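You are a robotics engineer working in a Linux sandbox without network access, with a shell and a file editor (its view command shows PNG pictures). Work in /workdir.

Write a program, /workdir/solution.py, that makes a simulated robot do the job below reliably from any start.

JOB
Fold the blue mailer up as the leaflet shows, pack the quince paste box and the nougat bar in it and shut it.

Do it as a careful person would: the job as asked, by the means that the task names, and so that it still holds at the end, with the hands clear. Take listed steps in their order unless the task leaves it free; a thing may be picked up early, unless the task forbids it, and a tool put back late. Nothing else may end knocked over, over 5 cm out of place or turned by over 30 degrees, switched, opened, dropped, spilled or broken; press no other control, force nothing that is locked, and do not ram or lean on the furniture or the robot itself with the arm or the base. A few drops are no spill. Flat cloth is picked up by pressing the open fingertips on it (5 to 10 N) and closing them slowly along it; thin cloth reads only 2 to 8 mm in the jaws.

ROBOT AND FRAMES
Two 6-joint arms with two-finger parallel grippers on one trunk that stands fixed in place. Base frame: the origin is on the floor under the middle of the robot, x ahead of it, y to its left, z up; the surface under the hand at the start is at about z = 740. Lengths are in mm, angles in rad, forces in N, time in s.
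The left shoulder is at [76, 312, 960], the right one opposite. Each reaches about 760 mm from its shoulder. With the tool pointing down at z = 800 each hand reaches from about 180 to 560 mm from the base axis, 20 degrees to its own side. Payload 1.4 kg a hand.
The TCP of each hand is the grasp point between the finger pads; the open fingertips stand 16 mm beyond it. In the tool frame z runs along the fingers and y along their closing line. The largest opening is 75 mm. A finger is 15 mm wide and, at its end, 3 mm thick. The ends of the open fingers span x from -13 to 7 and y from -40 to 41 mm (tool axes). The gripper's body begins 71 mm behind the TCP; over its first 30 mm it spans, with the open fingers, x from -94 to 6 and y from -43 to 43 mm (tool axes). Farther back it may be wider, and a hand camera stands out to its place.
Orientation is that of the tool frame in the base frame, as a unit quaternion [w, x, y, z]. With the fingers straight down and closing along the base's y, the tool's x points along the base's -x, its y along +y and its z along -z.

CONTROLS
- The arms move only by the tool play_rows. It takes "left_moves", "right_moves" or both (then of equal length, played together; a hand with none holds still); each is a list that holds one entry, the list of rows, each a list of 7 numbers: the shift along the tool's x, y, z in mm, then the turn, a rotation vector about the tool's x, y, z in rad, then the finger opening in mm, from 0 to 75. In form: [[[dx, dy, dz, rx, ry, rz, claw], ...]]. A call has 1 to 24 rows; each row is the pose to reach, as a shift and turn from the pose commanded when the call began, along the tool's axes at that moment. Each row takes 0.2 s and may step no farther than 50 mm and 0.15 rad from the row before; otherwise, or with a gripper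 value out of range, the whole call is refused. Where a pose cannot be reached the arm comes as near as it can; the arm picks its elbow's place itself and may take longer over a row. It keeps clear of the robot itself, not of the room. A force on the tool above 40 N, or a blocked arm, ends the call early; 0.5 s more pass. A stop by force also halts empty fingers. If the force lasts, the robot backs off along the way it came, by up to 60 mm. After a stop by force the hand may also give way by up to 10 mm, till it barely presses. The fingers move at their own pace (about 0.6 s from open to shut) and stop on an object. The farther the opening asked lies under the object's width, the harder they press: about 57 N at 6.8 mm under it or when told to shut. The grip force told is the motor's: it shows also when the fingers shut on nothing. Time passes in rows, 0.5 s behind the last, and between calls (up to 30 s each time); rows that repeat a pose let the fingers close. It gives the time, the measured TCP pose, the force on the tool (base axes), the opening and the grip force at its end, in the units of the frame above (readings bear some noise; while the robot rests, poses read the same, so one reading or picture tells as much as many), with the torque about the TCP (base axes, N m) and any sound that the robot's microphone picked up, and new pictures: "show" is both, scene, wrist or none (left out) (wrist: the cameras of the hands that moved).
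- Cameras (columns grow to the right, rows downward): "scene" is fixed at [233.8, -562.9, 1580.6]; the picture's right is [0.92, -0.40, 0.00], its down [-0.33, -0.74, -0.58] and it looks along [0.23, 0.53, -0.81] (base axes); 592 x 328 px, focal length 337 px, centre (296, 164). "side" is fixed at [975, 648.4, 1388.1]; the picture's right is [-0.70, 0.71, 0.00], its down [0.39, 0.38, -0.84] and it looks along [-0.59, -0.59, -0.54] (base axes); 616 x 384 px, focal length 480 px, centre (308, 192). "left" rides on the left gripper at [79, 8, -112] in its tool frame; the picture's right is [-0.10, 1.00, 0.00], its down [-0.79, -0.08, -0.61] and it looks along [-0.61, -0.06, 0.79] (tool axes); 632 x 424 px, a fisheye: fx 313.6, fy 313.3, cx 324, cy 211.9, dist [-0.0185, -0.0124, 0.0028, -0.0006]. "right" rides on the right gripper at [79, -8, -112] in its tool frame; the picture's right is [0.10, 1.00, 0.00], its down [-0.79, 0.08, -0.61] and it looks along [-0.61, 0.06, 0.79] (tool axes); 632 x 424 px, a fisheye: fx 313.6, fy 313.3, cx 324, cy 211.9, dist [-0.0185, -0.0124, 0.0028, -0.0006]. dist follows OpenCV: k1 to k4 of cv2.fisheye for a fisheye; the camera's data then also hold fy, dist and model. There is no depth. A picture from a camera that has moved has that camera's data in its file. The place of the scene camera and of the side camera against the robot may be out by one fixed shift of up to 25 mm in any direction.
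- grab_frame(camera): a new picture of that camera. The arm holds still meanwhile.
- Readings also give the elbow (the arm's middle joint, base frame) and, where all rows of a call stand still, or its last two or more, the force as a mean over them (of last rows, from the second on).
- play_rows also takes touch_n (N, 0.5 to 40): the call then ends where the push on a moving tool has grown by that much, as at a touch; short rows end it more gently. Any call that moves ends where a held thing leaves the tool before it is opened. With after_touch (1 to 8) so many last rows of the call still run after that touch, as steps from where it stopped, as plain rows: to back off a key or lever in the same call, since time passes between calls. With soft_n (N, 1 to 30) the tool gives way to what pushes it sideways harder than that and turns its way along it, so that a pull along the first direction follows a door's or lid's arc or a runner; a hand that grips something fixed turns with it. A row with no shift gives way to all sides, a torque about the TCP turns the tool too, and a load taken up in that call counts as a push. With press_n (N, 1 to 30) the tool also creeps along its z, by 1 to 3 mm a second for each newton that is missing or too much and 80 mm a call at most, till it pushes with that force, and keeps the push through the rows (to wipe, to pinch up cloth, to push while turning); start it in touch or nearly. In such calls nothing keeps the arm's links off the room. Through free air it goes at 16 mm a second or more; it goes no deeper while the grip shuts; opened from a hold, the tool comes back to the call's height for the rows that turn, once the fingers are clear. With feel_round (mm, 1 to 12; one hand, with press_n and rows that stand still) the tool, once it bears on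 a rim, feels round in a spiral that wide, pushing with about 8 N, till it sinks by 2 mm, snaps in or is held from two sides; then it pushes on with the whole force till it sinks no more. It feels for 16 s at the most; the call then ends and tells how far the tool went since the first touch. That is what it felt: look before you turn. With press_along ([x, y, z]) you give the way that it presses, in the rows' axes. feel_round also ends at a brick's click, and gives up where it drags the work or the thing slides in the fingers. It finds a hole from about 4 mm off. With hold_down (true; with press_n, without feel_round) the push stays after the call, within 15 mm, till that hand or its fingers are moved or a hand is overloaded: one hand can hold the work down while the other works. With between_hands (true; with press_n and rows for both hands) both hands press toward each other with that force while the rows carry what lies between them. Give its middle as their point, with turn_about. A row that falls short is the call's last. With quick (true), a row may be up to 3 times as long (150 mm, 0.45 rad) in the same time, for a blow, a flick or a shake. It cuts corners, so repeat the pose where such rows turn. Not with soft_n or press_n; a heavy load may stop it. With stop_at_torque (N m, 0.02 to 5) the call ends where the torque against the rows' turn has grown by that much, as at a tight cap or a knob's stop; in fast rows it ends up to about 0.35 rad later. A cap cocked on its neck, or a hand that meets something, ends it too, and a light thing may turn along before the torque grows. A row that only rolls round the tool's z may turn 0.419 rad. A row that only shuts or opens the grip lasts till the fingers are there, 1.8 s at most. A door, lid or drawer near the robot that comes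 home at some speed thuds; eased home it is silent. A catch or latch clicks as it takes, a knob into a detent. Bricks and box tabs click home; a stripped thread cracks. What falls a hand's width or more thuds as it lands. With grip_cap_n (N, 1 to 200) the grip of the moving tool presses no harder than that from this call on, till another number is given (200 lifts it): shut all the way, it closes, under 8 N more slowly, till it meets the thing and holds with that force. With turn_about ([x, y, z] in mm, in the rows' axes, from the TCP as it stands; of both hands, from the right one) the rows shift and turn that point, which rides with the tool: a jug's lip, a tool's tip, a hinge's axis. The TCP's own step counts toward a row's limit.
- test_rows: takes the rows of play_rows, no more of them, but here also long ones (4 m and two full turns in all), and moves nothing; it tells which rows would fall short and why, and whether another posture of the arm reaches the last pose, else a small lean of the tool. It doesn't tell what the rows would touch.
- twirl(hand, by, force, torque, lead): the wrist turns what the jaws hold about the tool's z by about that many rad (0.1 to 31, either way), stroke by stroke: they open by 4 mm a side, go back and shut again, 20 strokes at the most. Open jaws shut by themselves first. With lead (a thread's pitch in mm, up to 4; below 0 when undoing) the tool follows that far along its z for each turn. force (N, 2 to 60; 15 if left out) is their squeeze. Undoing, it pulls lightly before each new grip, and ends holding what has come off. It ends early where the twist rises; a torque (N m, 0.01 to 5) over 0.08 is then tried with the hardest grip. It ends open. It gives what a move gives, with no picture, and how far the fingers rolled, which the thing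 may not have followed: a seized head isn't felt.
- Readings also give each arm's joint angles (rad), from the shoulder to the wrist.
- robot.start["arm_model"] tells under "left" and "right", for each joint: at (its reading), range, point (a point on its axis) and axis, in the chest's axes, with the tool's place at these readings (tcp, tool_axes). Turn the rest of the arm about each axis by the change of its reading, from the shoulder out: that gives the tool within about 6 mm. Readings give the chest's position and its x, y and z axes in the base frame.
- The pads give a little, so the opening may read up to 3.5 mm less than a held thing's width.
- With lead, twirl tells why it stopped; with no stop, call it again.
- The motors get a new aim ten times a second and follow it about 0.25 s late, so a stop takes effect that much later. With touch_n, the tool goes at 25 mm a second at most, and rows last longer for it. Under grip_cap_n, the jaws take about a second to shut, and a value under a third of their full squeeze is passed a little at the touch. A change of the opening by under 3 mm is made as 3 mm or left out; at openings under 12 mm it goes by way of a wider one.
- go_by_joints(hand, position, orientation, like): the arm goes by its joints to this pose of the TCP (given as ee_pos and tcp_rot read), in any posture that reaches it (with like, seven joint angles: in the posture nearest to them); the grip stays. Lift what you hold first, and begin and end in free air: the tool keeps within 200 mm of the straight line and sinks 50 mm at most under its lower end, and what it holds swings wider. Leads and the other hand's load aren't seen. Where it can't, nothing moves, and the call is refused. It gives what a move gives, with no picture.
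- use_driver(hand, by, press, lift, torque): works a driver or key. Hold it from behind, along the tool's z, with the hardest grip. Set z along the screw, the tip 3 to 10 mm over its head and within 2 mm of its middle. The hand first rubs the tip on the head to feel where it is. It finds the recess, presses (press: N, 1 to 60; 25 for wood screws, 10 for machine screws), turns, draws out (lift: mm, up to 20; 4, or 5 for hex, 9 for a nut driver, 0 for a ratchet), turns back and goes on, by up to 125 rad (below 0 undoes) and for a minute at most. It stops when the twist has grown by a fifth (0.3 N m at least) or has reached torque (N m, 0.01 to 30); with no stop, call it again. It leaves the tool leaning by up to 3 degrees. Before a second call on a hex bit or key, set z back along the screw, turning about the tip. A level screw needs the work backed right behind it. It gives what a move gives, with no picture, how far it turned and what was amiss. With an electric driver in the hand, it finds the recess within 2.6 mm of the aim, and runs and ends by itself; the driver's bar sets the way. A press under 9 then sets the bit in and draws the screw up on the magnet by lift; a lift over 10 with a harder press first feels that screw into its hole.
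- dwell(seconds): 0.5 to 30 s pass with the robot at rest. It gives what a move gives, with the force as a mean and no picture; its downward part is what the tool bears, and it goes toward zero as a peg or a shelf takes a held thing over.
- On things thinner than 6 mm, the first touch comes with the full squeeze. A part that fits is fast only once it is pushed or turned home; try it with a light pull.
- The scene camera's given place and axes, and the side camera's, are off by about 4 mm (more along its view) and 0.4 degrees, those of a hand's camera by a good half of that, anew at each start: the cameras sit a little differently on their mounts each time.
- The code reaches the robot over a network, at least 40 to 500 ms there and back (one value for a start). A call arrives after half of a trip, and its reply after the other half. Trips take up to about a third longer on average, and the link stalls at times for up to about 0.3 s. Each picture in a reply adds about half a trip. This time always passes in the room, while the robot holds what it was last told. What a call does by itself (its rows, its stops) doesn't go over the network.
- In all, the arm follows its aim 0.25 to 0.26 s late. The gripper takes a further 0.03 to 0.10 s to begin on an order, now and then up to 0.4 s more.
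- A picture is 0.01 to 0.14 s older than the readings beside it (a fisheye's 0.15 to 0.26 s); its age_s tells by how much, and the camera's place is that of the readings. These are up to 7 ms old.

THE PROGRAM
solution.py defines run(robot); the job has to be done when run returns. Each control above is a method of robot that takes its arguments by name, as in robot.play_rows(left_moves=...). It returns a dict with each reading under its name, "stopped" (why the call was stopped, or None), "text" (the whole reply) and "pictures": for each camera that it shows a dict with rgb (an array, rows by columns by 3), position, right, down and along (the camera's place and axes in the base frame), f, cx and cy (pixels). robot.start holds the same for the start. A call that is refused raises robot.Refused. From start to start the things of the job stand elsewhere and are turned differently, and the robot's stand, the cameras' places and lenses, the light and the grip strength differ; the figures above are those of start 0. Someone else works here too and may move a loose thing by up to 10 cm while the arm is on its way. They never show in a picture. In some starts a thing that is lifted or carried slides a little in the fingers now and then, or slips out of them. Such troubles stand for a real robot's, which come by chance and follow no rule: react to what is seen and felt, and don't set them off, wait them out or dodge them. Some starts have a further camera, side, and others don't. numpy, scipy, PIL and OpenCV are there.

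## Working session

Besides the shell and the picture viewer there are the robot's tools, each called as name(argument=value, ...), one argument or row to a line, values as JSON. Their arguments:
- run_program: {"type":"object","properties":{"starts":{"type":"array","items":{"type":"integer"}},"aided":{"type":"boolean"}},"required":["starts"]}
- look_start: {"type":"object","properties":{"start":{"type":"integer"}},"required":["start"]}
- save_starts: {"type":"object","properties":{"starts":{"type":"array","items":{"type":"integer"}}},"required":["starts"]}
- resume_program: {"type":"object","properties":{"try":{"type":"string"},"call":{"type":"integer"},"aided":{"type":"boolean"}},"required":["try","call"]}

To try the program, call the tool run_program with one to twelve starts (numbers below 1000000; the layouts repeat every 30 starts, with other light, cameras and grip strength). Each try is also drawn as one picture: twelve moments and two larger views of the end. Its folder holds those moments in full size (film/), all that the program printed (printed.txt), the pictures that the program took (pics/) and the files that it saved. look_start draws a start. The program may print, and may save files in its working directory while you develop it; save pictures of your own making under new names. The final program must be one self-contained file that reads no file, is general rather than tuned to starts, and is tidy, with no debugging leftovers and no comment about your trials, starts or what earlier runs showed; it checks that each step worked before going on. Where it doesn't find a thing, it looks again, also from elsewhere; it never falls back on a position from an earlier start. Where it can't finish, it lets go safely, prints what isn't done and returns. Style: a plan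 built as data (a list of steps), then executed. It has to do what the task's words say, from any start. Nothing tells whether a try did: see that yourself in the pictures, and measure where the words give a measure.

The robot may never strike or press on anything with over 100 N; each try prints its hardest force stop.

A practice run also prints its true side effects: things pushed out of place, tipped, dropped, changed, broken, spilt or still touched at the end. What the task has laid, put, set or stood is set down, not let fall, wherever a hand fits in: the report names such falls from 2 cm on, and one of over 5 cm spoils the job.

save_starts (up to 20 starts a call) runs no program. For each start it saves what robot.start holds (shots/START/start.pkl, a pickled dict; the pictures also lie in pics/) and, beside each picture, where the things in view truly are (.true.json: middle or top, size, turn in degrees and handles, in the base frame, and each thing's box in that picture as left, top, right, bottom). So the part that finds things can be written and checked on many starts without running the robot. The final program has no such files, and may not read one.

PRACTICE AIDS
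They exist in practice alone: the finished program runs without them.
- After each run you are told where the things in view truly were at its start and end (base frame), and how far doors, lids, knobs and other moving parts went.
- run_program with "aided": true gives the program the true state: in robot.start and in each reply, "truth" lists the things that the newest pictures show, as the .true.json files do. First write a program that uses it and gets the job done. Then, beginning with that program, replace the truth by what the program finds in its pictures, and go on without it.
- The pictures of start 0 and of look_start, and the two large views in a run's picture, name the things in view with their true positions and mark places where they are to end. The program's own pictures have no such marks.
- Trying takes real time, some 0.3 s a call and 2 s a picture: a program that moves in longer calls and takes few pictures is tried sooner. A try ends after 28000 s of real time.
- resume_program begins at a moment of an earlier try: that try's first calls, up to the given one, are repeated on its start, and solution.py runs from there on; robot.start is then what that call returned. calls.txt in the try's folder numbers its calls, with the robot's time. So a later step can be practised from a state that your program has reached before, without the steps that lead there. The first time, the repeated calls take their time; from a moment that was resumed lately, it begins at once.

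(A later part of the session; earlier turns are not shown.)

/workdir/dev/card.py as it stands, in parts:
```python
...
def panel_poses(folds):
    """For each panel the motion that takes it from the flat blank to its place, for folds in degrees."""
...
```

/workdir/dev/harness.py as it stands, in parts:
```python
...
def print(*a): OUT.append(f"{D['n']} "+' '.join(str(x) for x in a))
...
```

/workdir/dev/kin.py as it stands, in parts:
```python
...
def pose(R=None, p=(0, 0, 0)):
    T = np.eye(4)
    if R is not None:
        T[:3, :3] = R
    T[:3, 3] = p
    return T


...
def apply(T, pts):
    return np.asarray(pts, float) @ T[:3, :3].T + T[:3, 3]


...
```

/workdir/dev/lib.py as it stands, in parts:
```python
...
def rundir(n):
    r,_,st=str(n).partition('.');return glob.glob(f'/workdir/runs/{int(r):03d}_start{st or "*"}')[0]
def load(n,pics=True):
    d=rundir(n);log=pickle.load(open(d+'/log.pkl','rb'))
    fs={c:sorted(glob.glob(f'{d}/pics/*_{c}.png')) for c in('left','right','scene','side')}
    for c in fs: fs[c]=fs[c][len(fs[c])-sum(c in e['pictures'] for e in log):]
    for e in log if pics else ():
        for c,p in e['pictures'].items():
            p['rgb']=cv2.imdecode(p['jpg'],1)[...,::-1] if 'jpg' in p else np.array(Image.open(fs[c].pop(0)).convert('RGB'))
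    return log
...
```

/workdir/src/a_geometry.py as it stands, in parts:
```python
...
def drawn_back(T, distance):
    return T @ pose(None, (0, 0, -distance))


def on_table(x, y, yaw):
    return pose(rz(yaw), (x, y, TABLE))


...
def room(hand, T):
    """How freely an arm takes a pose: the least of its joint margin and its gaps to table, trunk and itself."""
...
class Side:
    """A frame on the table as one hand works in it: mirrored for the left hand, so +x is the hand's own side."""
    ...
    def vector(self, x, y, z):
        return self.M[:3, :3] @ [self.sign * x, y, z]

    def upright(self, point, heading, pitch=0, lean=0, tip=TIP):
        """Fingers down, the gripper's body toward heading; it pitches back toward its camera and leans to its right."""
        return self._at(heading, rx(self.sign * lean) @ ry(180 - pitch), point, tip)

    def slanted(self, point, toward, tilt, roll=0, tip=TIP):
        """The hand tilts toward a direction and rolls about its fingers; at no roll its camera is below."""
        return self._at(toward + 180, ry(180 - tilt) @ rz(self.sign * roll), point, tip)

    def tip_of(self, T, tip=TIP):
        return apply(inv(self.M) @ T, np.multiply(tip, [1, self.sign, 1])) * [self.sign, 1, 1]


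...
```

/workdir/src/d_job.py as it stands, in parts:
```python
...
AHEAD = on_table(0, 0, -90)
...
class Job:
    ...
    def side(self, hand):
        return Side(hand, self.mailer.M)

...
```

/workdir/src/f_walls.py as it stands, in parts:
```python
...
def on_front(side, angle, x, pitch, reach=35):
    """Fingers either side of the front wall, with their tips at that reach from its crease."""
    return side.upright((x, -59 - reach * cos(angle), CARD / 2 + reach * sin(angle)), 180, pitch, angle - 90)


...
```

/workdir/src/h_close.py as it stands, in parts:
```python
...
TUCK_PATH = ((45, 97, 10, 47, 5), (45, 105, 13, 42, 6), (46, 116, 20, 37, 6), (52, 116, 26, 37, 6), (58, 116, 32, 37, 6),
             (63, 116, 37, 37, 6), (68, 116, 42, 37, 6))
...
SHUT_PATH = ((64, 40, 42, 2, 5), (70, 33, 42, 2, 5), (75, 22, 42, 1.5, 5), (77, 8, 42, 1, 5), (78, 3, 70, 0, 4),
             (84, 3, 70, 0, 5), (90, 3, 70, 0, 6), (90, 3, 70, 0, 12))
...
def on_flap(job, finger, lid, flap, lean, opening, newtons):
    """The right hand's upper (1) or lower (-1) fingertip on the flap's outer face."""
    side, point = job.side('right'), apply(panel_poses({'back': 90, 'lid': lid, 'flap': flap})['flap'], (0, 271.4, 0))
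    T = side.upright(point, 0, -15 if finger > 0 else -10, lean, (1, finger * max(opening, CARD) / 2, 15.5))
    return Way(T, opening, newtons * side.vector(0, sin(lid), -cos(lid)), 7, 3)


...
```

```bash
cd /workdir/runs; nproc; free -g; for r in 060_start53 060_start31 060_start43 061_start35 061_start33; do echo "== $r"; sed -n '/\[19\]/,$p' $r/out.txt | cut -c1-120 | head -42; done
```

```text
2
               total        used        free      shared  buff/cache   available
Mem:               3           0           3           0           0           3
Swap:              0           0           0
== 060_start53
783 [19] fold_flap   
785 r(-6,47,204) e(-5,0,0) F(0,3,1) o40 |  T54
786 r(-6,31,196) e(-5,-2,0) F(-1,3,4) o40 |  T62 L12
787 r(-8,18,184) e(-7,-4,-2) F(-1,4,6) o40 |  T78 L18
788 r(-8,10,175) e(-6,-4,-1) F(-2,2,6) o40 |  T88 L23
789 r(-8,-1,166) e(-6,-3,1) F(-3,1,6) o40 |  L29
790 r(-7,-17,149) e(-2,-8,-3) F(-2,-1,5) o40 |  T91 L40
791 r(-5,-25,134) e(7,-5,-4) F(-2,-2,3) o40 | (473,22,-49) T97 L49
792 r(-5,-28,118) e(10,-3,-6) F(1,-3,4) o40 | (477,21,-47) T106 L57
793 r(-3,-13,124) e(13,16,9) F(0,-1,2) o40 |  T124 L42
794 r(-3,-22,114) e(14,12,9) F(1,1,2) o40 |  T121 L47
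795 r(-12,-26,106) e(5,11,9) F(1,-3,3) o40 |  L51
796 r(-12,-34,96) e(4,6,8) F(2,-1,4) o40 |  T115 L58
797 r(-14,-40,80) e(2,-2,-9) F(0,-2,3) o40 |  T103 L72
798 r(-11,-41,81) e(4,1,-2) F(0,-1,2) o40 |  
799 r(-15,-40,81) e(1,5,1) F(1,-1,2) o40 | (474,21,-47) L74
800 r(-16,-42,82) e(0,3,0) F(1,-1,1) o43 |  T100 L76
801 r(-18,-58,83) e(-1,0,2) F(0,-2,1) o70 | (471,19,-47) 
802 r(-18,-60,73) e(-1,-1,0) F(1,0,2) o70 |  T95 L84
803 r(-18,-62,63) e(0,-2,-1) F(0,1,4) o70 |  T88 L91
804 r(-18,-61,63) e(-1,-2,-1) F(0,-1,10) o70 |  
818    look err (0.0,-1.4,0.0) lW93/89 | 
818 [20] shut_lid   
818 END
818 t=1514 real=2580
== 060_start31
788 [19] fold_flap   
791 r(0,31,189) e(1,-2,-7) F(0,3,2) o40 |  L5 T87
792 r(-2,21,180) e(0,-1,-6) F(0,4,1) o40 |  L10 T96
793 r(-1,14,172) e(0,1,-4) F(-1,2,2) o40 |  L12 T104
794 r(-1,9,169) e(0,7,4) F(-1,4,3) o40 |  
795 r(0,-1,164) e(1,8,12) F(0,2,4) o40 |  L19 T101
796 r(-1,-4,160) e(0,12,22) F(1,1,6) o40 |  L21 T104
797 r(1,-3,158) e(2,16,34) F(0,-2,8) o40 |  T110
798 r(-2,4,156) e(-1,26,41) F(0,-4,12) o40 |  T118
799 r(0,4,151) e(2,31,46) F(1,-4,15) o41 |  T124
800 r(-2,14,146) e(-1,43,49) F(0,-5,19) o41 |  T134 F94 tilt3
801 r(-1,6,137) e(1,41,49) F(-1,-4,16) o41 | (468,18,-55) L44 T126 F91 tilt14
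802 r(-4,-58,74) e(-1,-11,-15) F(0,-5,2) o42 | (478,25,-53) L92 B87 T88 tilt9
803 r(-2,-43,78) e(3,3,-5) F(1,-2,1) o42 | (474,21,-51) L85 B90 T94
804 r(-2,-48,77) e(4,2,-3) F(0,-3,0) o42 |  
805 r(-8,-46,83) e(-2,6,1) F(-1,-3,0) o42 |  
806 r(-10,-73,84) e(-3,-7,2) F(-1,-3,1) o70 |  
807 r(-9,-73,72) e(-1,-5,0) F(-1,0,1) o70 |  
808 r(-9,-72,64) e(-2,-4,0) F(0,-1,4) o70 |  L92 T88
809 r(-9,-72,64) e(-2,-4,-1) F(1,-2,11) o70 |  
818   ROOM 0 left (4,82,22,88,146,16) (524,202,833)
823    look err (-0.8,-2.1,-0.1) T69/88 | 
823 [20] shut_lid   
823 END
823 t=1529 real=2583
== 060_start43
866 [19] fold_flap   
869 r(0,33,197) e(1,0,1) F(0,3,2) o40 |  L12 T59
870 r(0,21,187) e(1,-1,1) F(0,2,5) o40 |  L17 T76
871 r(-3,12,176) e(-2,-1,0) F(-1,0,6) o40 |  L22 T89
872 r(-2,0,166) e(-1,-2,1) F(-1,-2,6) o40 |  L29
873 r(-3,-18,147) e(-2,-8,-5) F(0,-2,5) o40 |  L42 T92
874 r(-2,-27,133) e(0,-5,-4) F(1,-2,4) o40 | (466,15,-54) L51
875 r(-1,-32,123) e(3,-1,-1) F(2,-3,4) o40 | (472,18,-51) L57 T95
876 r(-4,-36,110) e(1,-2,-4) F(2,-4,2) o40 |  L65
877 r(-1,-36,110) e(4,4,5) F(1,-3,2) o40 |  L60 T101
878 r(-4,-27,109) e(2,15,13) F(0,-3,2) o40 |  L52 T117
879 r(-2,-33,99) e(4,12,11) F(0,-3,3) o40 |  L59 T114
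880 r(-4,-40,89) e(3,5,0) F(0,-1,4) o43 |  L66 T104
881 r(-2,-41,85) e(5,7,2) F(0,-1,4) o43 |  L70
882 r(-3,-47,77) e(4,2,-3) F(1,-1,1) o43 | (469,16,-50) L78 T100
883 r(-6,-50,79) e(0,-2,-3) F(-1,0,2) o43 | (466,15,-50) L80
884 r(-9,-66,81) e(-1,-6,0) F(0,-2,1) o70 | (465,13,-50) 
885 r(-9,-66,72) e(-1,-5,-1) F(1,0,3) o70 |  L86 T93
886 r(-9,-66,64) e(-1,-4,0) F(2,0,5) o70 |  L91 T88
887 r(-9,-65,65) e(-1,-3,1) F(1,-1,12) o70 |  
901    look err (-1.3,-0.5,-0.0) lW93/89 | 
901 [20] shut_lid   
901 END
901 t=1736 real=2914
== 061_start35
860 [19] fold_flap   
862 r(-5,54,213) e(-2,0,3) F(0,2,2) o70 |  T66
863 r(-2,39,192) e(1,-1,-6) F(0,2,2) o70 |  B91 L8 T89
864 r(-2,38,192) e(1,-2,-6) F(0,2,2) o70 |  
865 r(-4,37,194) e(0,-3,-4) F(0,2,1) o70 |  T85
866 r(-2,30,187) e(2,3,4) F(1,3,4) o70 |  L12 T89
867 r(-3,25,178) e(1,10,7) F(0,0,4) o70 |  L16 T95
868 r(-3,18,171) e(0,2,0) F(0,0,4) o70 |  L20
869 r(-2,6,158) e(1,2,1) F(0,-1,2) o70 |  L27 T97
870 r(-4,-5,142) e(-1,0,1) F(-1,-1,3) o70 |  L36
871 r(-4,-9,130) e(0,3,4) F(0,-1,4) o70 |  L41 T103
872 r(-1,-14,123) e(2,9,0) F(0,3,2) o47 |  L38 T113
873 r(-3,-15,123) e(0,9,0) F(0,3,2) o47 |  
874 r(-3,-15,123) e(0,8,0) F(0,3,1) o47 |  
875 r(-3,-17,122) e(1,1,1) F(1,4,3) o41 | (454,4,-57) L41 T116
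876   ! stopped the held thing
877 r(-2,-20,117) e(1,-5,-1) F(0,2,2) o36 |  L46 T121
878 r(-3,-25,109) e(0,-5,-1) F(0,1,3) o36 |  L52
879 r(-3,-29,101) e(0,-4,0) F(0,0,1) o36 |  L57
880 r(-4,-31,94) e(-1,-2,1) F(2,0,2) o36 |  L61
881 r(-2,-35,83) e(0,-2,-1) F(0,-3,4) o36 | (455,6,-57) L67
882 r(-3,-35,84) e(1,-3,-5) F(-2,0,0) o42 |  T111
883 r(-5,-38,78) e(-1,-1,-5) F(-1,-3,3) o42 |  L72 T105
884   ! stopped the held thing
885 r(-2,-38,80) e(2,3,0) F(0,-2,3) o42 |  T102
886 r(-3,-36,82) e(1,7,0) F(-1,-1,2) o42 |  L75
887 r(0,-52,83) e(2,3,1) F(0,-1,1) o70 | (453,4,-58) 
888 r(0,-57,71) e(2,0,-2) F(0,1,2) o70 |  L85 T94
889 r(-1,-57,64) e(2,0,0) F(1,0,3) o70 |  L91 T88
890 r(-1,-57,65) e(2,0,1) F(0,-2,10) o70 |  
899   ROOM -1 left (2,81,25,89,146,17) (513,188,833)
904 look (0,-1,0) T74/88
904 [20] shut_lid   
904 END
904 t=1914 real=3105
== 061_start33
863 [19] fold_flap   
866 r(0,41,191) e(1,-2,-7) F(1,3,3) o70 |  L7 T89
867 r(-3,38,191) e(-1,-4,-7) F(0,1,1) o70 |  
868 r(-1,38,193) e(1,-4,-5) F(0,1,1) o70 |  T85
869 r(-1,31,183) e(1,2,0) F(1,3,2) o70 |  L12 T92
870 r(-1,26,174) e(1,8,4) F(0,2,3) o70 |  L16 T97
871 r(-2,22,173) e(0,4,2) F(0,0,3) o70 |  
872 r(-2,11,159) e(-1,5,3) F(1,0,4) o70 |  T104
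873 r(-2,10,154) e(0,14,14) F(-1,0,2) o70 |  L9 T64
874 r(-2,7,137) e(1,5,-4) F(0,1,1) o70 | (459,10,-55) L12
875 r(-3,5,136) e(1,4,-4) F(0,1,2) o70 |  
876 r(-3,8,130) e(1,9,5) F(0,1,0) o70 | (456,8,-55) 
877 r(-2,9,128) e(1,6,3) F(0,1,2) o70 | (452,6,-55) 
878 r(-2,10,125) e(1,2,-1) F(0,1,2) o70 | (449,3,-55) 
879 r(-1,27,128) e(3,5,5) F(1,5,3) o48 | (430,-11,-55) L7 T69
880 r(-2,26,127) e(2,4,4) F(0,3,2) o48 |  
881 r(-2,25,126) e(2,4,4) F(0,3,3) o48 |  
882 r(-3,25,126) e(1,2,5) F(2,1,5) o48 |  
883 r(-3,22,123) e(1,-3,6) F(2,1,5) o48 |  L13 T71
884 r(-4,26,123) e(0,1,6) F(-1,1,6) o48 |  T74
885 r(-2,27,123) e(2,2,6) F(-1,0,6) o48 |  L11
886 r(-2,29,121) e(2,9,12) F(-1,0,8) o48 |  L13 T80
887 r(-4,31,121) e(0,11,12) F(1,0,9) o48 |  
888 r(-2,31,120) e(2,11,11) F(1,0,10) o48 |  
889 r(-2,31,119) e(2,15,18) F(0,-1,11) o48 |  L16 T86
890 r(-4,32,119) e(0,17,19) F(1,-2,11) o48 |  
891 r(-2,33,119) e(2,18,19) F(1,-2,13) o48 |  T88
892 r(-3,37,118) e(1,24,25) F(2,-2,13) o48 |  T94
893 r(-4,38,118) e(0,25,26) F(1,-3,15) o48 |  
894 r(-3,38,118) e(1,25,26) F(0,-3,15) o48 |  
895 r(-2,4,89) e(1,19,4) F(1,-2,11) o48 | (451,4,-54) L56 T69 tilt9
896 r(-3,3,89) e(0,19,5) F(1,-1,11) o48 |   tilt8
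897 r(-3,2,92) e(0,17,7) F(1,-2,9) o48 |  L52 tilt6
898 r(-1,0,103) e(3,14,14) F(-1,2,2) o48 |  L39
899 r(-4,3,105) e(0,21,22) F(-1,-2,8) o48 | (450,2,-55) L35
900 r(-3,9,111) e(2,32,32) F(-1,-3,13) o48 |  L29
901 r(-5,21,117) e(0,46,35) F(1,0,16) o48 |  L23 tilt4
902 r(-2,-3,96) e(3,37,15) F(-2,1,15) o71 |  L27
903 r(-2,-5,93) e(3,36,20) F(2,1,23) o71 |  
904 r(-2,-5,87) e(3,36,23) F(0,-1,27) o71 |  L30
905 r(-3,15,77) e(3,60,13) F(0,1,28) o72 | (454,4,-54) B84 L60 tilt19
906   ! stopped the held thing
```

```bash
cd /workdir/dev; cat > l1.py <<'E'
from lib import *
for r in sys.argv[1:]:
    L=load(r,False);ck=pickle.load(open(rundir(r)+'/ck.pkl','rb'));a=ck[4]['D']['n'];b=ck[7]['D']['n'] if 7 in ck else a+160
    last=None;o=[]
    for e in L:
        if a<=e['n']<=b and e['true'][0] is not None and 'pictures' in e and e['pictures']:
            s=np.r_[e['true'][0],e['true'][1].get('front',0)]
            if last is None or abs(s-last).max()>1.2: o.append(f"{e['n']}:{s[0]:.0f},{s[1]:.0f},{s[2]:.0f}"+(f" F{s[3]:.0f}" if s[3]>1 else ''));last=s
    print(r,' | '.join(o))
E
python3 l1.py 61.31 61.45 61.33 61.34 61.35 61.47 61.51 60.31 60.32 60.34 60.43 60.53
```

```text
61.31 117:335,-91,156 | 130:353,-48,-149 | 143:384,-59,-130 | 156:384,-54,-140 | 169:383,-60,-129 | 182:385,-53,-141 | 195:384,-59,-129 | 208:385,-53,-141 | 221:383,-61,-128 | 234:384,-52,-142 | 247:382,-60,-128 | 262:384,-53,-141 | 275:383,-59,-128
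61.45 117:362,-87,27 | 130:360,-149,-25 | 143:335,-113,-86 | 156:382,-55,-143 | 169:382,-61,-129 | 182:386,-54,-142 | 195:384,-62,-129 | 208:385,-54,-142 | 221:384,-62,-129 | 234:386,-54,-142 | 247:384,-62,-129 | 262:386,-54,-142 | 275:383,-62,-128
61.33 144:432,128,-115 | 157:402,-32,-138 | 170:384,-56,-131 | 262:371,-48,-131 F2 | 286:371,-48,-131 F9 | 308:369,-46,-130 F35
61.34 117:443,58,-60 | 130:368,-67,-121 | 143:377,-54,-137 | 234:374,-49,-136 F1 | 258:373,-48,-136 F9 | 280:372,-46,-136 F36
61.35 119:431,-58,-61 | 132:364,-80,-115 | 145:377,-57,-137 | 237:374,-52,-136 | 261:373,-51,-136 F8 | 283:372,-49,-137 F36
61.47 113:479,203,-178 | 126:392,9,-143 | 139:384,-54,-130 | 152:386,-52,-141 | 165:383,-63,-129 | 178:384,-53,-140 | 191:383,-59,-131 | 284:379,-57,-130 | 299:384,-55,-139 | 320:381,-53,-139 | 343:376,-50,-138 | 365:373,-47,-138 | 388:369,-43,-137 | 403:384,-58,-133 | 425:378,-52,-132 F2 | 449:377,-51,-132 F9 | 471:376,-50,-132 F36
61.51 199:376,62,-89 | 212:405,-37,-144 | 225:384,-61,-129 | 238:386,-54,-139 | 330:385,-53,-139 F10 | 352:384,-52,-139 F36
60.31 116:334,-91,155 | 129:355,-32,-149 | 142:372,-48,-125 | 155:374,-44,-134 | 248:374,-41,-134 F10 | 270:373,-40,-134 F37
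60.32 141:390,-133,29 | 154:366,-149,-18 | 167:329,-116,-68 | 180:372,-50,-128 | 251:372,-48,-128 | 273:369,-45,-128 F3 | 297:368,-44,-127 F9 | 319:366,-43,-127 F36
60.34 114:443,58,-60 | 127:360,-54,-120 | 140:373,-43,-131 | 233:374,-44,-132 F9 | 255:373,-43,-132 F36
60.43 113:449,-33,-93 | 126:395,-45,-136 | 139:381,-50,-123 | 152:379,-42,-134 | 237:381,-44,-126 | 258:380,-43,-126 F11 | 280:379,-42,-125 F38
60.53 115:423,34,-166 | 128:374,-38,-129 | 221:374,-37,-129 F9 | 242:372,-36,-129 F36
```

```bash
cd /workdir/dev; cat > l2.py <<'E'
from lib import *
for r in sys.argv[1:]:
    L=load(r,False);ck=pickle.load(open(rundir(r)+'/ck.pkl','rb'))
    if 6 not in ck: continue
    a=ck[6]['D']['n'];b=ck[7]['D']['n'] if 7 in ck else a+260
    E=[e for e in L if a<=e['n']<=b and 'right_opening' in e];print('==',r)
    for i,e in enumerate(E):
        if i and E[i-1]['right_opening']>73 and 40<e['right_opening']<72 and e['true'][1].get('front',0)<8:
            M=on_table(*E[i-1]['true'][0]);s=Side('right',M);o=[]
            for f in E[i-2:i+4]:
                op=f['right_opening'];T=f['T']['right'];M=on_table(*f['true'][0]);s=Side('right',M)
                p=[s.tip_of(T,(7,k*op/2,15.5)) for k in(-1,1)]
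                o.append(f"o{op:.0f} F{f['true'][1].get('front',0):.0f} ({p[0][1]:.0f},{p[0][2]:.1f}|{p[1][1]:.0f},{p[1][2]:.1f})")
            print(e['n'],'g%.0f'%e['right_finger_force'],' '.join(o))
E
python3 l2.py 61.33 61.34 61.35 61.47 61.51 60.31 60.32 60.34 60.43 60.53
```

```text
== 61.33
250 g9 o74 F0 (-51,7.3|-125,5.0) o74 F0 (-53,3.2|-127,0.4) o62 F0 (-58,4.6|-120,1.9) o61 F9 (-57,6.2|-118,13.4) o61 F17 (-58,6.0|-117,21.2) o32 F1 (-61,6.6|-91,19.6)
274 g9 o75 F2 (-51,6.3|-126,4.0) o75 F2 (-51,3.7|-126,1.0) o67 F2 (-52,5.6|-119,2.8) o62 F12 (-56,6.7|-117,15.1) o60 F19 (-59,5.6|-117,22.2) o59 F28 (-60,6.9|-114,31.5)
== 61.34
223 g9 o75 F0 (-49,7.8|-124,5.6) o74 F0 (-47,6.6|-122,3.3) o62 F0 (-57,7.5|-119,4.3) o60 F11 (-58,8.0|-118,16.7) o49 F0 (-60,8.1|-107,22.2) o0 F0 (-63,7.7|-63,7.7)
246 g10 o74 F1 (-51,7.0|-125,4.6) o74 F1 (-50,6.7|-124,3.5) o67 F1 (-52,8.0|-119,4.9) o61 F12 (-57,8.0|-117,16.3) o59 F20 (-59,8.6|-115,25.0) o59 F28 (-59,9.0|-113,33.7)
== 61.35
225 g8 o75 F0 (-50,6.2|-125,4.0) o75 F0 (-52,3.6|-126,0.7) o63 F0 (-58,4.4|-121,1.8) o60 F9 (-60,6.8|-119,14.2) o60 F16 (-60,6.3|-118,21.9) o19 F0 (-65,6.5|-82,13.9)
249 g9 o74 F0 (-51,7.3|-125,5.3) o74 F0 (-52,4.9|-126,2.2) o64 F0 (-57,5.6|-121,2.9) o62 F10 (-56,6.9|-118,15.5) o59 F17 (-60,6.7|-116,23.3) o59 F26 (-61,7.9|-114,33.1)
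== 61.47
272 g8 o75 F0 (-49,6.9|-124,4.6) o75 F0 (-53,3.5|-128,1.3) o60 F0 (-63,3.6|-123,1.6) o60 F7 (-61,5.5|-121,11.4) o60 F13 (-61,5.1|-119,20.2) o20 F0 (-65,5.9|-83,13.5)
309 g11 o75 F0 (-48,5.7|-123,3.3) o75 F0 (-51,2.9|-126,0.7) o56 F0 (-67,2.9|-123,1.0) o56 F9 (-65,6.0|-120,12.9) o36 F0 (-67,5.7|-102,15.5) o0 F0 (-70,6.5|-70,6.5)
332 g9 o75 F0 (-50,7.6|-125,5.0) o75 F0 (-52,3.0|-127,0.8) o58 F0 (-64,3.4|-122,1.4) o58 F7 (-63,5.5|-121,11.7) o39 F0 (-64,6.0|-102,15.8) o0 F0 (-70,7.0|-70,7.0)
354 g9 o74 F0 (-51,7.9|-126,5.4) o74 F0 (-51,2.6|-125,0.3) o57 F0 (-65,2.3|-123,0.2) o57 F9 (-64,4.9|-121,12.3) o28 F-0 (-66,6.2|-93,13.5) o0 F0 (-70,5.6|-70,5.6)
377 g10 o74 F0 (-53,8.0|-127,5.9) o74 F0 (-57,2.9|-132,1.0) o56 F0 (-67,3.9|-123,2.0) o56 F7 (-65,5.0|-121,11.1) o34 F0 (-67,5.8|-100,14.2) o0 F0 (-72,6.2|-72,6.2)
413 g9 o74 F-0 (-51,10.2|-125,8.1) o74 F0 (-54,3.4|-128,1.3) o62 F0 (-61,3.6|-122,1.6) o60 F8 (-61,5.8|-121,12.3) o60 F16 (-60,5.1|-119,19.9) o44 F1 (-63,5.7|-103,23.5)
437 g11 o75 F2 (-51,6.8|-126,4.6) o75 F2 (-53,2.5|-128,0.4) o61 F2 (-61,3.1|-122,1.1) o61 F10 (-59,5.3|-120,11.9) o61 F18 (-59,5.2|-118,20.2) o59 F27 (-62,5.6|-116,29.8)
== 61.51
318 g9 o75 F-0 (-48,7.3|-123,4.8) o75 F0 (-50,3.8|-125,1.9) o66 F0 (-57,3.9|-123,1.8) o65 F8 (-56,4.9|-120,12.2) o64 F16 (-56,5.4|-119,21.1) o63 F26 (-57,5.1|-115,30.2)
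== 60.31
236 g8 o75 F0 (-49,8.3|-124,6.2) o75 F0 (-53,4.1|-128,1.6) o64 F0 (-57,5.2|-121,2.8) o63 F9 (-57,5.7|-119,13.4) o62 F18 (-58,6.0|-118,22.7) o61 F26 (-59,6.3|-114,31.3)
== 60.32
261 g8 o75 F0 (-54,6.8|-129,4.5) o74 F0 (-55,2.7|-130,0.4) o63 F0 (-59,2.9|-122,0.7) o62 F8 (-58,4.4|-120,11.2) o62 F16 (-58,4.8|-118,20.3) o44 F2 (-62,4.5|-103,22.5)
285 g9 o75 F3 (-50,5.9|-125,3.4) o75 F3 (-53,3.1|-128,0.8) o62 F3 (-59,2.1|-121,-0.2) o61 F11 (-59,5.0|-120,12.0) o61 F20 (-59,4.8|-118,20.3) o59 F28 (-62,5.3|-116,29.0)
== 60.34
221 g8 o75 F0 (-49,7.9|-123,5.5) o74 F0 (-48,6.0|-123,2.6) o66 F0 (-51,7.3|-118,4.0) o60 F12 (-57,7.2|-116,16.4) o58 F18 (-59,7.4|-114,24.2) o58 F27 (-60,7.9|-113,32.6)
== 60.43
246 g10 o75 F0 (-51,8.0|-126,5.8) o75 F0 (-51,5.6|-125,2.4) o68 F0 (-52,6.0|-121,3.1) o68 F9 (-51,6.9|-119,14.5) o67 F19 (-51,7.9|-116,25.3) o67 F29 (-52,7.9|-113,35.2)
== 60.53
209 g8 o75 F-0 (-51,7.1|-125,4.4) o75 F0 (-58,1.7|-133,0.3) o70 F-0 (-59,2.2|-128,0.7) o68 F8 (-58,4.0|-126,11.2) o66 F16 (-60,3.9|-124,20.5) o65 F25 (-60,5.2|-119,31.0)
```

```bash
cd /workdir/dev
cat > l3.py <<'E'
from dry import *
import lib
class J: pass
def rooms(st):
    j=J();j.side=lambda h:Side(h,on_table(*st));s=j.side('left');r=j.side('right')
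    back=min(room('left',T) for T in(s.slanted((130,110,45),35,55,90),s.slanted((12,95,30),40,58,90),s.slanted((10,68,28),40,58,90),drawn_back(s.slanted((10,68,28),40,58,90),65)))
    flap=min(room('right',on_flap(j,1,*a,0,0).T) for a in((0,20,35),(-5,50,55),(-12,100,90)))
    lid=min(room('right',on_flap(j,1,*a,0,0).T) for a in((10,70,80),(25,58,83),(40,50,90)))
    lp=min(room('right',on_flap(j,-1,*a,0).T) for a in((17,55,24,70),(25,75,18,70),(38,92,12,70),(45,95,10,70)))
    tk=min(room('right',on_flap(j,-1,*a).T) for a in TUCK_PATH)
    sh=min(room('right',r.upright(apply(panel_poses({'back':90,'lid':l})['lid'],(0,206,0)),0,-10,le,(1,o/2,15.5))) for l,le,o,_,_ in SHUT_PATH)
    return np.array([back,flap,lid,lp,tk,sh])
for yaw in(-45,-53,-61):
  for x in(435,450,465,480):
    print(yaw,x,*[f'y{y}:'+','.join(f'{v:.0f}' for v in rooms((x,y,yaw))) for y in(-10,20,50,80)])
E
python3 l3.py
python3 - <<'E'
import json,glob
for s in range(30):
    t=json.load(open(glob.glob(f'/workdir/shots/{s}/pics/*scene.true.json')[0])) if glob.glob(f'/workdir/shots/{s}/pics/*scene.true.json') else None
    if s==0: print(type(t), str(t)[:300])
E
```

```text
-45 435 y-10:31,9,-13,29,32,33 y20:31,11,-11,28,30,32 y50:30,13,-8,25,28,29 y80:30,16,-6,21,25,27
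-45 450 y-10:31,11,-9,27,29,31 y20:31,13,-8,25,27,29 y50:30,15,-6,21,25,27 y80:30,18,-3,16,21,23
-45 465 y-10:31,13,-7,23,26,28 y20:31,15,-5,21,24,26 y50:30,18,-3,17,21,24 y80:30,20,-0,-1,16,20
-45 480 y-10:31,16,-4,20,23,25 y20:31,18,-2,16,21,23 y50:30,20,-0,6,16,20 y80:30,12,2,-11,0,15
-53 435 y-10:30,6,-18,33,36,37 y20:30,8,-15,32,34,34 y50:30,11,-12,30,31,31 y80:22,13,-9,26,28,28
-53 450 y-10:30,8,-15,31,34,35 y20:30,10,-12,29,32,33 y50:26,13,-10,27,30,31 y80:18,16,-6,23,27,28
-53 465 y-10:22,11,-12,28,31,32 y20:20,13,-9,26,29,31 y50:16,15,-7,23,27,28 y80:7,18,-4,18,23,25
-53 480 y-10:-6,13,-9,25,28,30 y20:-7,15,-7,23,26,28 y50:-8,17,-4,19,23,25 y80:-11,20,-1,2,18,22
-61 435 y-10:-2,3,-22,28,29,29 y20:-6,6,-19,25,25,25 y50:-7,8,-15,22,22,21 y80:-9,11,-11,19,19,18
-61 450 y-10:-13,6,-19,29,29,29 y20:-13,8,-16,26,26,26 y50:-14,11,-12,23,23,23 y80:-16,13,-9,20,20,19
-61 465 y-10:-20,8,-16,30,30,30 y20:-20,10,-13,27,27,27 y50:-21,13,-10,24,24,24 y80:-23,16,-6,21,21,21
-61 480 y-10:-27,10,-13,30,31,31 y20:-27,12,-10,28,28,28 y50:-29,15,-7,24,25,25 y80:-31,18,-4,19,22,22
<class 'dict'> {'time_s': 0.0, 'things': [{'name': 'blue mailer', 'centre': [450.0, 55.0, 741.0], 'size': [196.0, 118.0, 3.0], 'yaw': -170.0, 'tilt': 0, 'foot_top_z': [740.0, 743.0], 'box': [249, 126, 319, 178]}, {'name': 'quince paste box', 'centre': [434.0, 243.0, 749.0], 'size': [100.0, 55.0, 19.0], 'yaw': -12.
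```

```bash
cd /workdir/dev; cat h4.py | head -30; echo; cat h5.py | head -30; python3 -c "
import pickle;d=pickle.load(open('items.pkl','rb'));print(type(d),len(d),str(d)[:400])"
```

```text
from dry import *
def parts(h,T):
    q,mg=ik(h,T);j,a,_=chain(h,q);d=lambda p:round(np.linalg.norm(p-np.clip(p,*TRUNK),axis=1).min())
    return dict(mg=round(mg),cam=d(apply(T,CAMERA_CORNERS)),body=d(apply(T,BODY_CORNERS)),w4=d(j[4]-88*a[4]+36*BALL),w3=d(j[3]+45*BALL),q=np.degrees(q).round())
if __name__=='__main__':
  for e in load(56,False):
    if e['n'] in(345,399,400,401): print(e['n'],parts('right',e['T']['right']),e['right_ee_pos'])
  for r in range(25,54):
    try: L=pickle.load(open(rundir(r)+'/log.pkl','rb'))
    except Exception: continue
    for a,b,c in zip(L,L[1:],L[2:]):
        if b.get('stopped') and all('left_contact_force' in x for x in(a,b,c)):
            o='left' if 'right hand' in b['stopped'] else 'right';print(r,b['stopped'][17:60],[x[o+'_contact_force'][2] for x in(a,b,c)])
  for st in((372,70,-122),(372,110,-122),(385,90,-132),(400,100,-140),(420,100,-122),(400,130,-122),(400,60,-140)):
    M=on_table(*st);print(st,[round(room('right',on_wing(M@pose(None,(0,-20*ramp(a,92,115),0)),a))) for a in(7,30,60,92,110,125,140,152)],round(apply(M,BLANK.point)[:,0].max()),round(apply(M,BLANK.point)[:,0].min()),round(room('left',Side('left',M).upright((30,-5,3),90,32,0))),round(room('left',on_front(Side('left',M),89,40,15))))

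from h4 import *
for st in((372,70,-122),(360,70,-112),(355,70,-103),(355,110,-103),(357,110,-95),(357,60,-95)):
    M=on_table(*st);T=on_wing(M@pose(None,(0,-20,0)),150);r=parts('right',T);pin=Side('left',M).upright((30,-5,3),90,32,0);hf=on_front(Side('left',M),89,40,15)
    print(st,[round(room('right',on_wing(M,a))) for a in(7,30,60,92,125)],r['mg'],r['body'],'maxX',round(apply(M,BLANK.point)[:,0].max()),'pin',{k:v for k,v in parts('left',pin).items() if k in('mg','cam')},{k:(round(v[0]),str(v[1])) for k,v in clearances(points('left',pin,0),state(st,F=88,B=94,L=6),30,('base',)).items()},'hold',{k:v for k,v in parts('left',hf).items() if k in('mg','cam')})
<class 'dict'> 60 {(0, 'quince paste box'): (434.0, 243.0, 749.0, -12.0, 100.0, 55.0, 19.0), (0, 'nougat bar'): (367.0, -322.0, 748.0, 44.0, 120.0, 40.0, 17.0), (1, 'quince paste box'): (546.0, 231.0, 749.0, 92.0, 100.0, 55.0, 19.0), (1, 'nougat bar'): (397.0, -467.0, 748.0, -118.0, 120.0, 40.0, 17.0), (2, 'quince paste box'): (370.0, 394.0, 749.0, 3.0, 100.0, 55.0, 19.0), (2, 'nougat bar'): (637.0, -241.0, 748.0, 
```

```bash
cd /workdir/dev; cat > l4.py <<'E'
from dry import *
class J: pass
for st in((465,20,-53),(465,35,-46),(470,45,-44),(460,50,-40)):
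    j=J();j.side=lambda h:Side(h,on_table(*st));print(st)
    for L in(10,20,25,30,40):
        print('  L',L,[f"{le}:{room('right',on_flap(j,1,L,le-L,le,0,0).T):.0f}" for le in(65,70,75,80,85,90)])
    print('  low',[f"L{L}:{[le for le in range(-10,40,2) if room('right',on_flap(j,-1,L,T,le,70,0).T)>4][0]}" for L,T in((8,55),(15,55),(25,70),(35,85),(45,95))])
    s=j.side('left');print('  hold',room('left',on_front(s,89,40,15)),room('left',on_front(s,89,50,33)),'back',[round(room('left',T)) for T in (s.slanted((180,60,90),10,40,45),s.slanted((130,110,45),35,55,90),s.slanted((12,95,30),40,58,90),drawn_back(s.slanted((10,68,28),40,58,90),65),pose(None,Side('left',AHEAD).vector(70,0,30))@drawn_back(s.slanted((10,68,28),40,58,90),65))], 'maxX',apply(on_table(*st),[(98,59,0),(-98,59,0)])[:,0].max())
E
python3 l4.py; python3 - <<'E'
import pickle
d=pickle.load(open('/workdir/dev/items.pkl','rb'))
print([(s,d[s,'quince paste box'][:2],d[s,'nougat bar'][:2]) for s in range(30) if d[s,'quince paste box'][1]*d[s,'nougat bar'][1]>0])
print(max(abs(v[1]) for v in d.values()))
E
```

```text
(465, 20, -53)
  L 10 ['65:34', '70:33', '75:31', '80:26', '85:15', '90:5']
  L 20 ['65:34', '70:33', '75:32', '80:23', '85:11', '90:1']
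  L 25 ['65:34', '70:33', '75:32', '80:21', '85:9', '90:-1']
  L 30 ['65:34', '70:33', '75:30', '80:18', '85:7', '90:-4']
  L 40 ['65:34', '70:33', '75:26', '80:13', '85:2', '90:-9']
  low ['L8:20', 'L15:16', 'L25:10', 'L35:6', 'L45:2']
  hold 55.75471043932343 55.90737926505669 back [52, 33, 20, 28, 4] maxX 571.097367361691
(465, 35, -46)
  L 10 ['65:37', '70:36', '75:34', '80:31', '85:19', '90:9']
  L 20 ['65:38', '70:36', '75:34', '80:27', '85:16', '90:5']
  L 25 ['65:38', '70:36', '75:34', '80:25', '85:14', '90:3']
  L 30 ['65:38', '70:37', '75:35', '80:23', '85:11', '90:0']
  L 40 ['65:39', '70:37', '75:31', '80:19', '85:7', '90:-5']
  low ['L8:24', 'L15:20', 'L25:14', 'L35:8', 'L45:6']
  hold 56.39442628721308 54.518112791854314 back [43, 33, 31, 30, 23] maxX 575.5175685249621
(470, 45, -44)
  L 10 ['65:38', '70:36', '75:34', '80:32', '85:22', '90:11']
  L 20 ['65:39', '70:37', '75:35', '80:29', '85:18', '90:7']
  L 25 ['65:39', '70:37', '75:35', '80:28', '85:16', '90:5']
  L 30 ['65:39', '70:37', '75:35', '80:26', '85:14', '90:3']
  L 40 ['65:40', '70:38', '75:33', '80:21', '85:9', '90:-2']
  low ['L8:28', 'L15:24', 'L25:16', 'L35:12', 'L45:8']
  hold 56.47146935198652 54.35127218895451 back [42, 33, 31, 30, 25] maxX 581.4801442902686
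(460, 50, -40)
  L 10 ['65:40', '70:38', '75:36', '80:33', '85:23', '90:12']
  L 20 ['65:41', '70:39', '75:36', '80:31', '85:19', '90:8']
  L 25 ['65:41', '70:39', '75:37', '80:29', '85:17', '90:6']
  L 30 ['65:42', '70:40', '75:37', '80:27', '85:15', '90:4']
  L 40 ['65:43', '70:40', '75:35', '80:23', '85:11', '90:-1']
  low ['L8:28', 'L15:24', 'L25:16', 'L35:12', 'L45:8']
  hold 57.434884977974335 51.983011907807565 back [34, 33, 32, 31, 30] maxX 572.9968243971657
[(17, (440.0, 415.0), (232.0, 36.0))]
519.0
```

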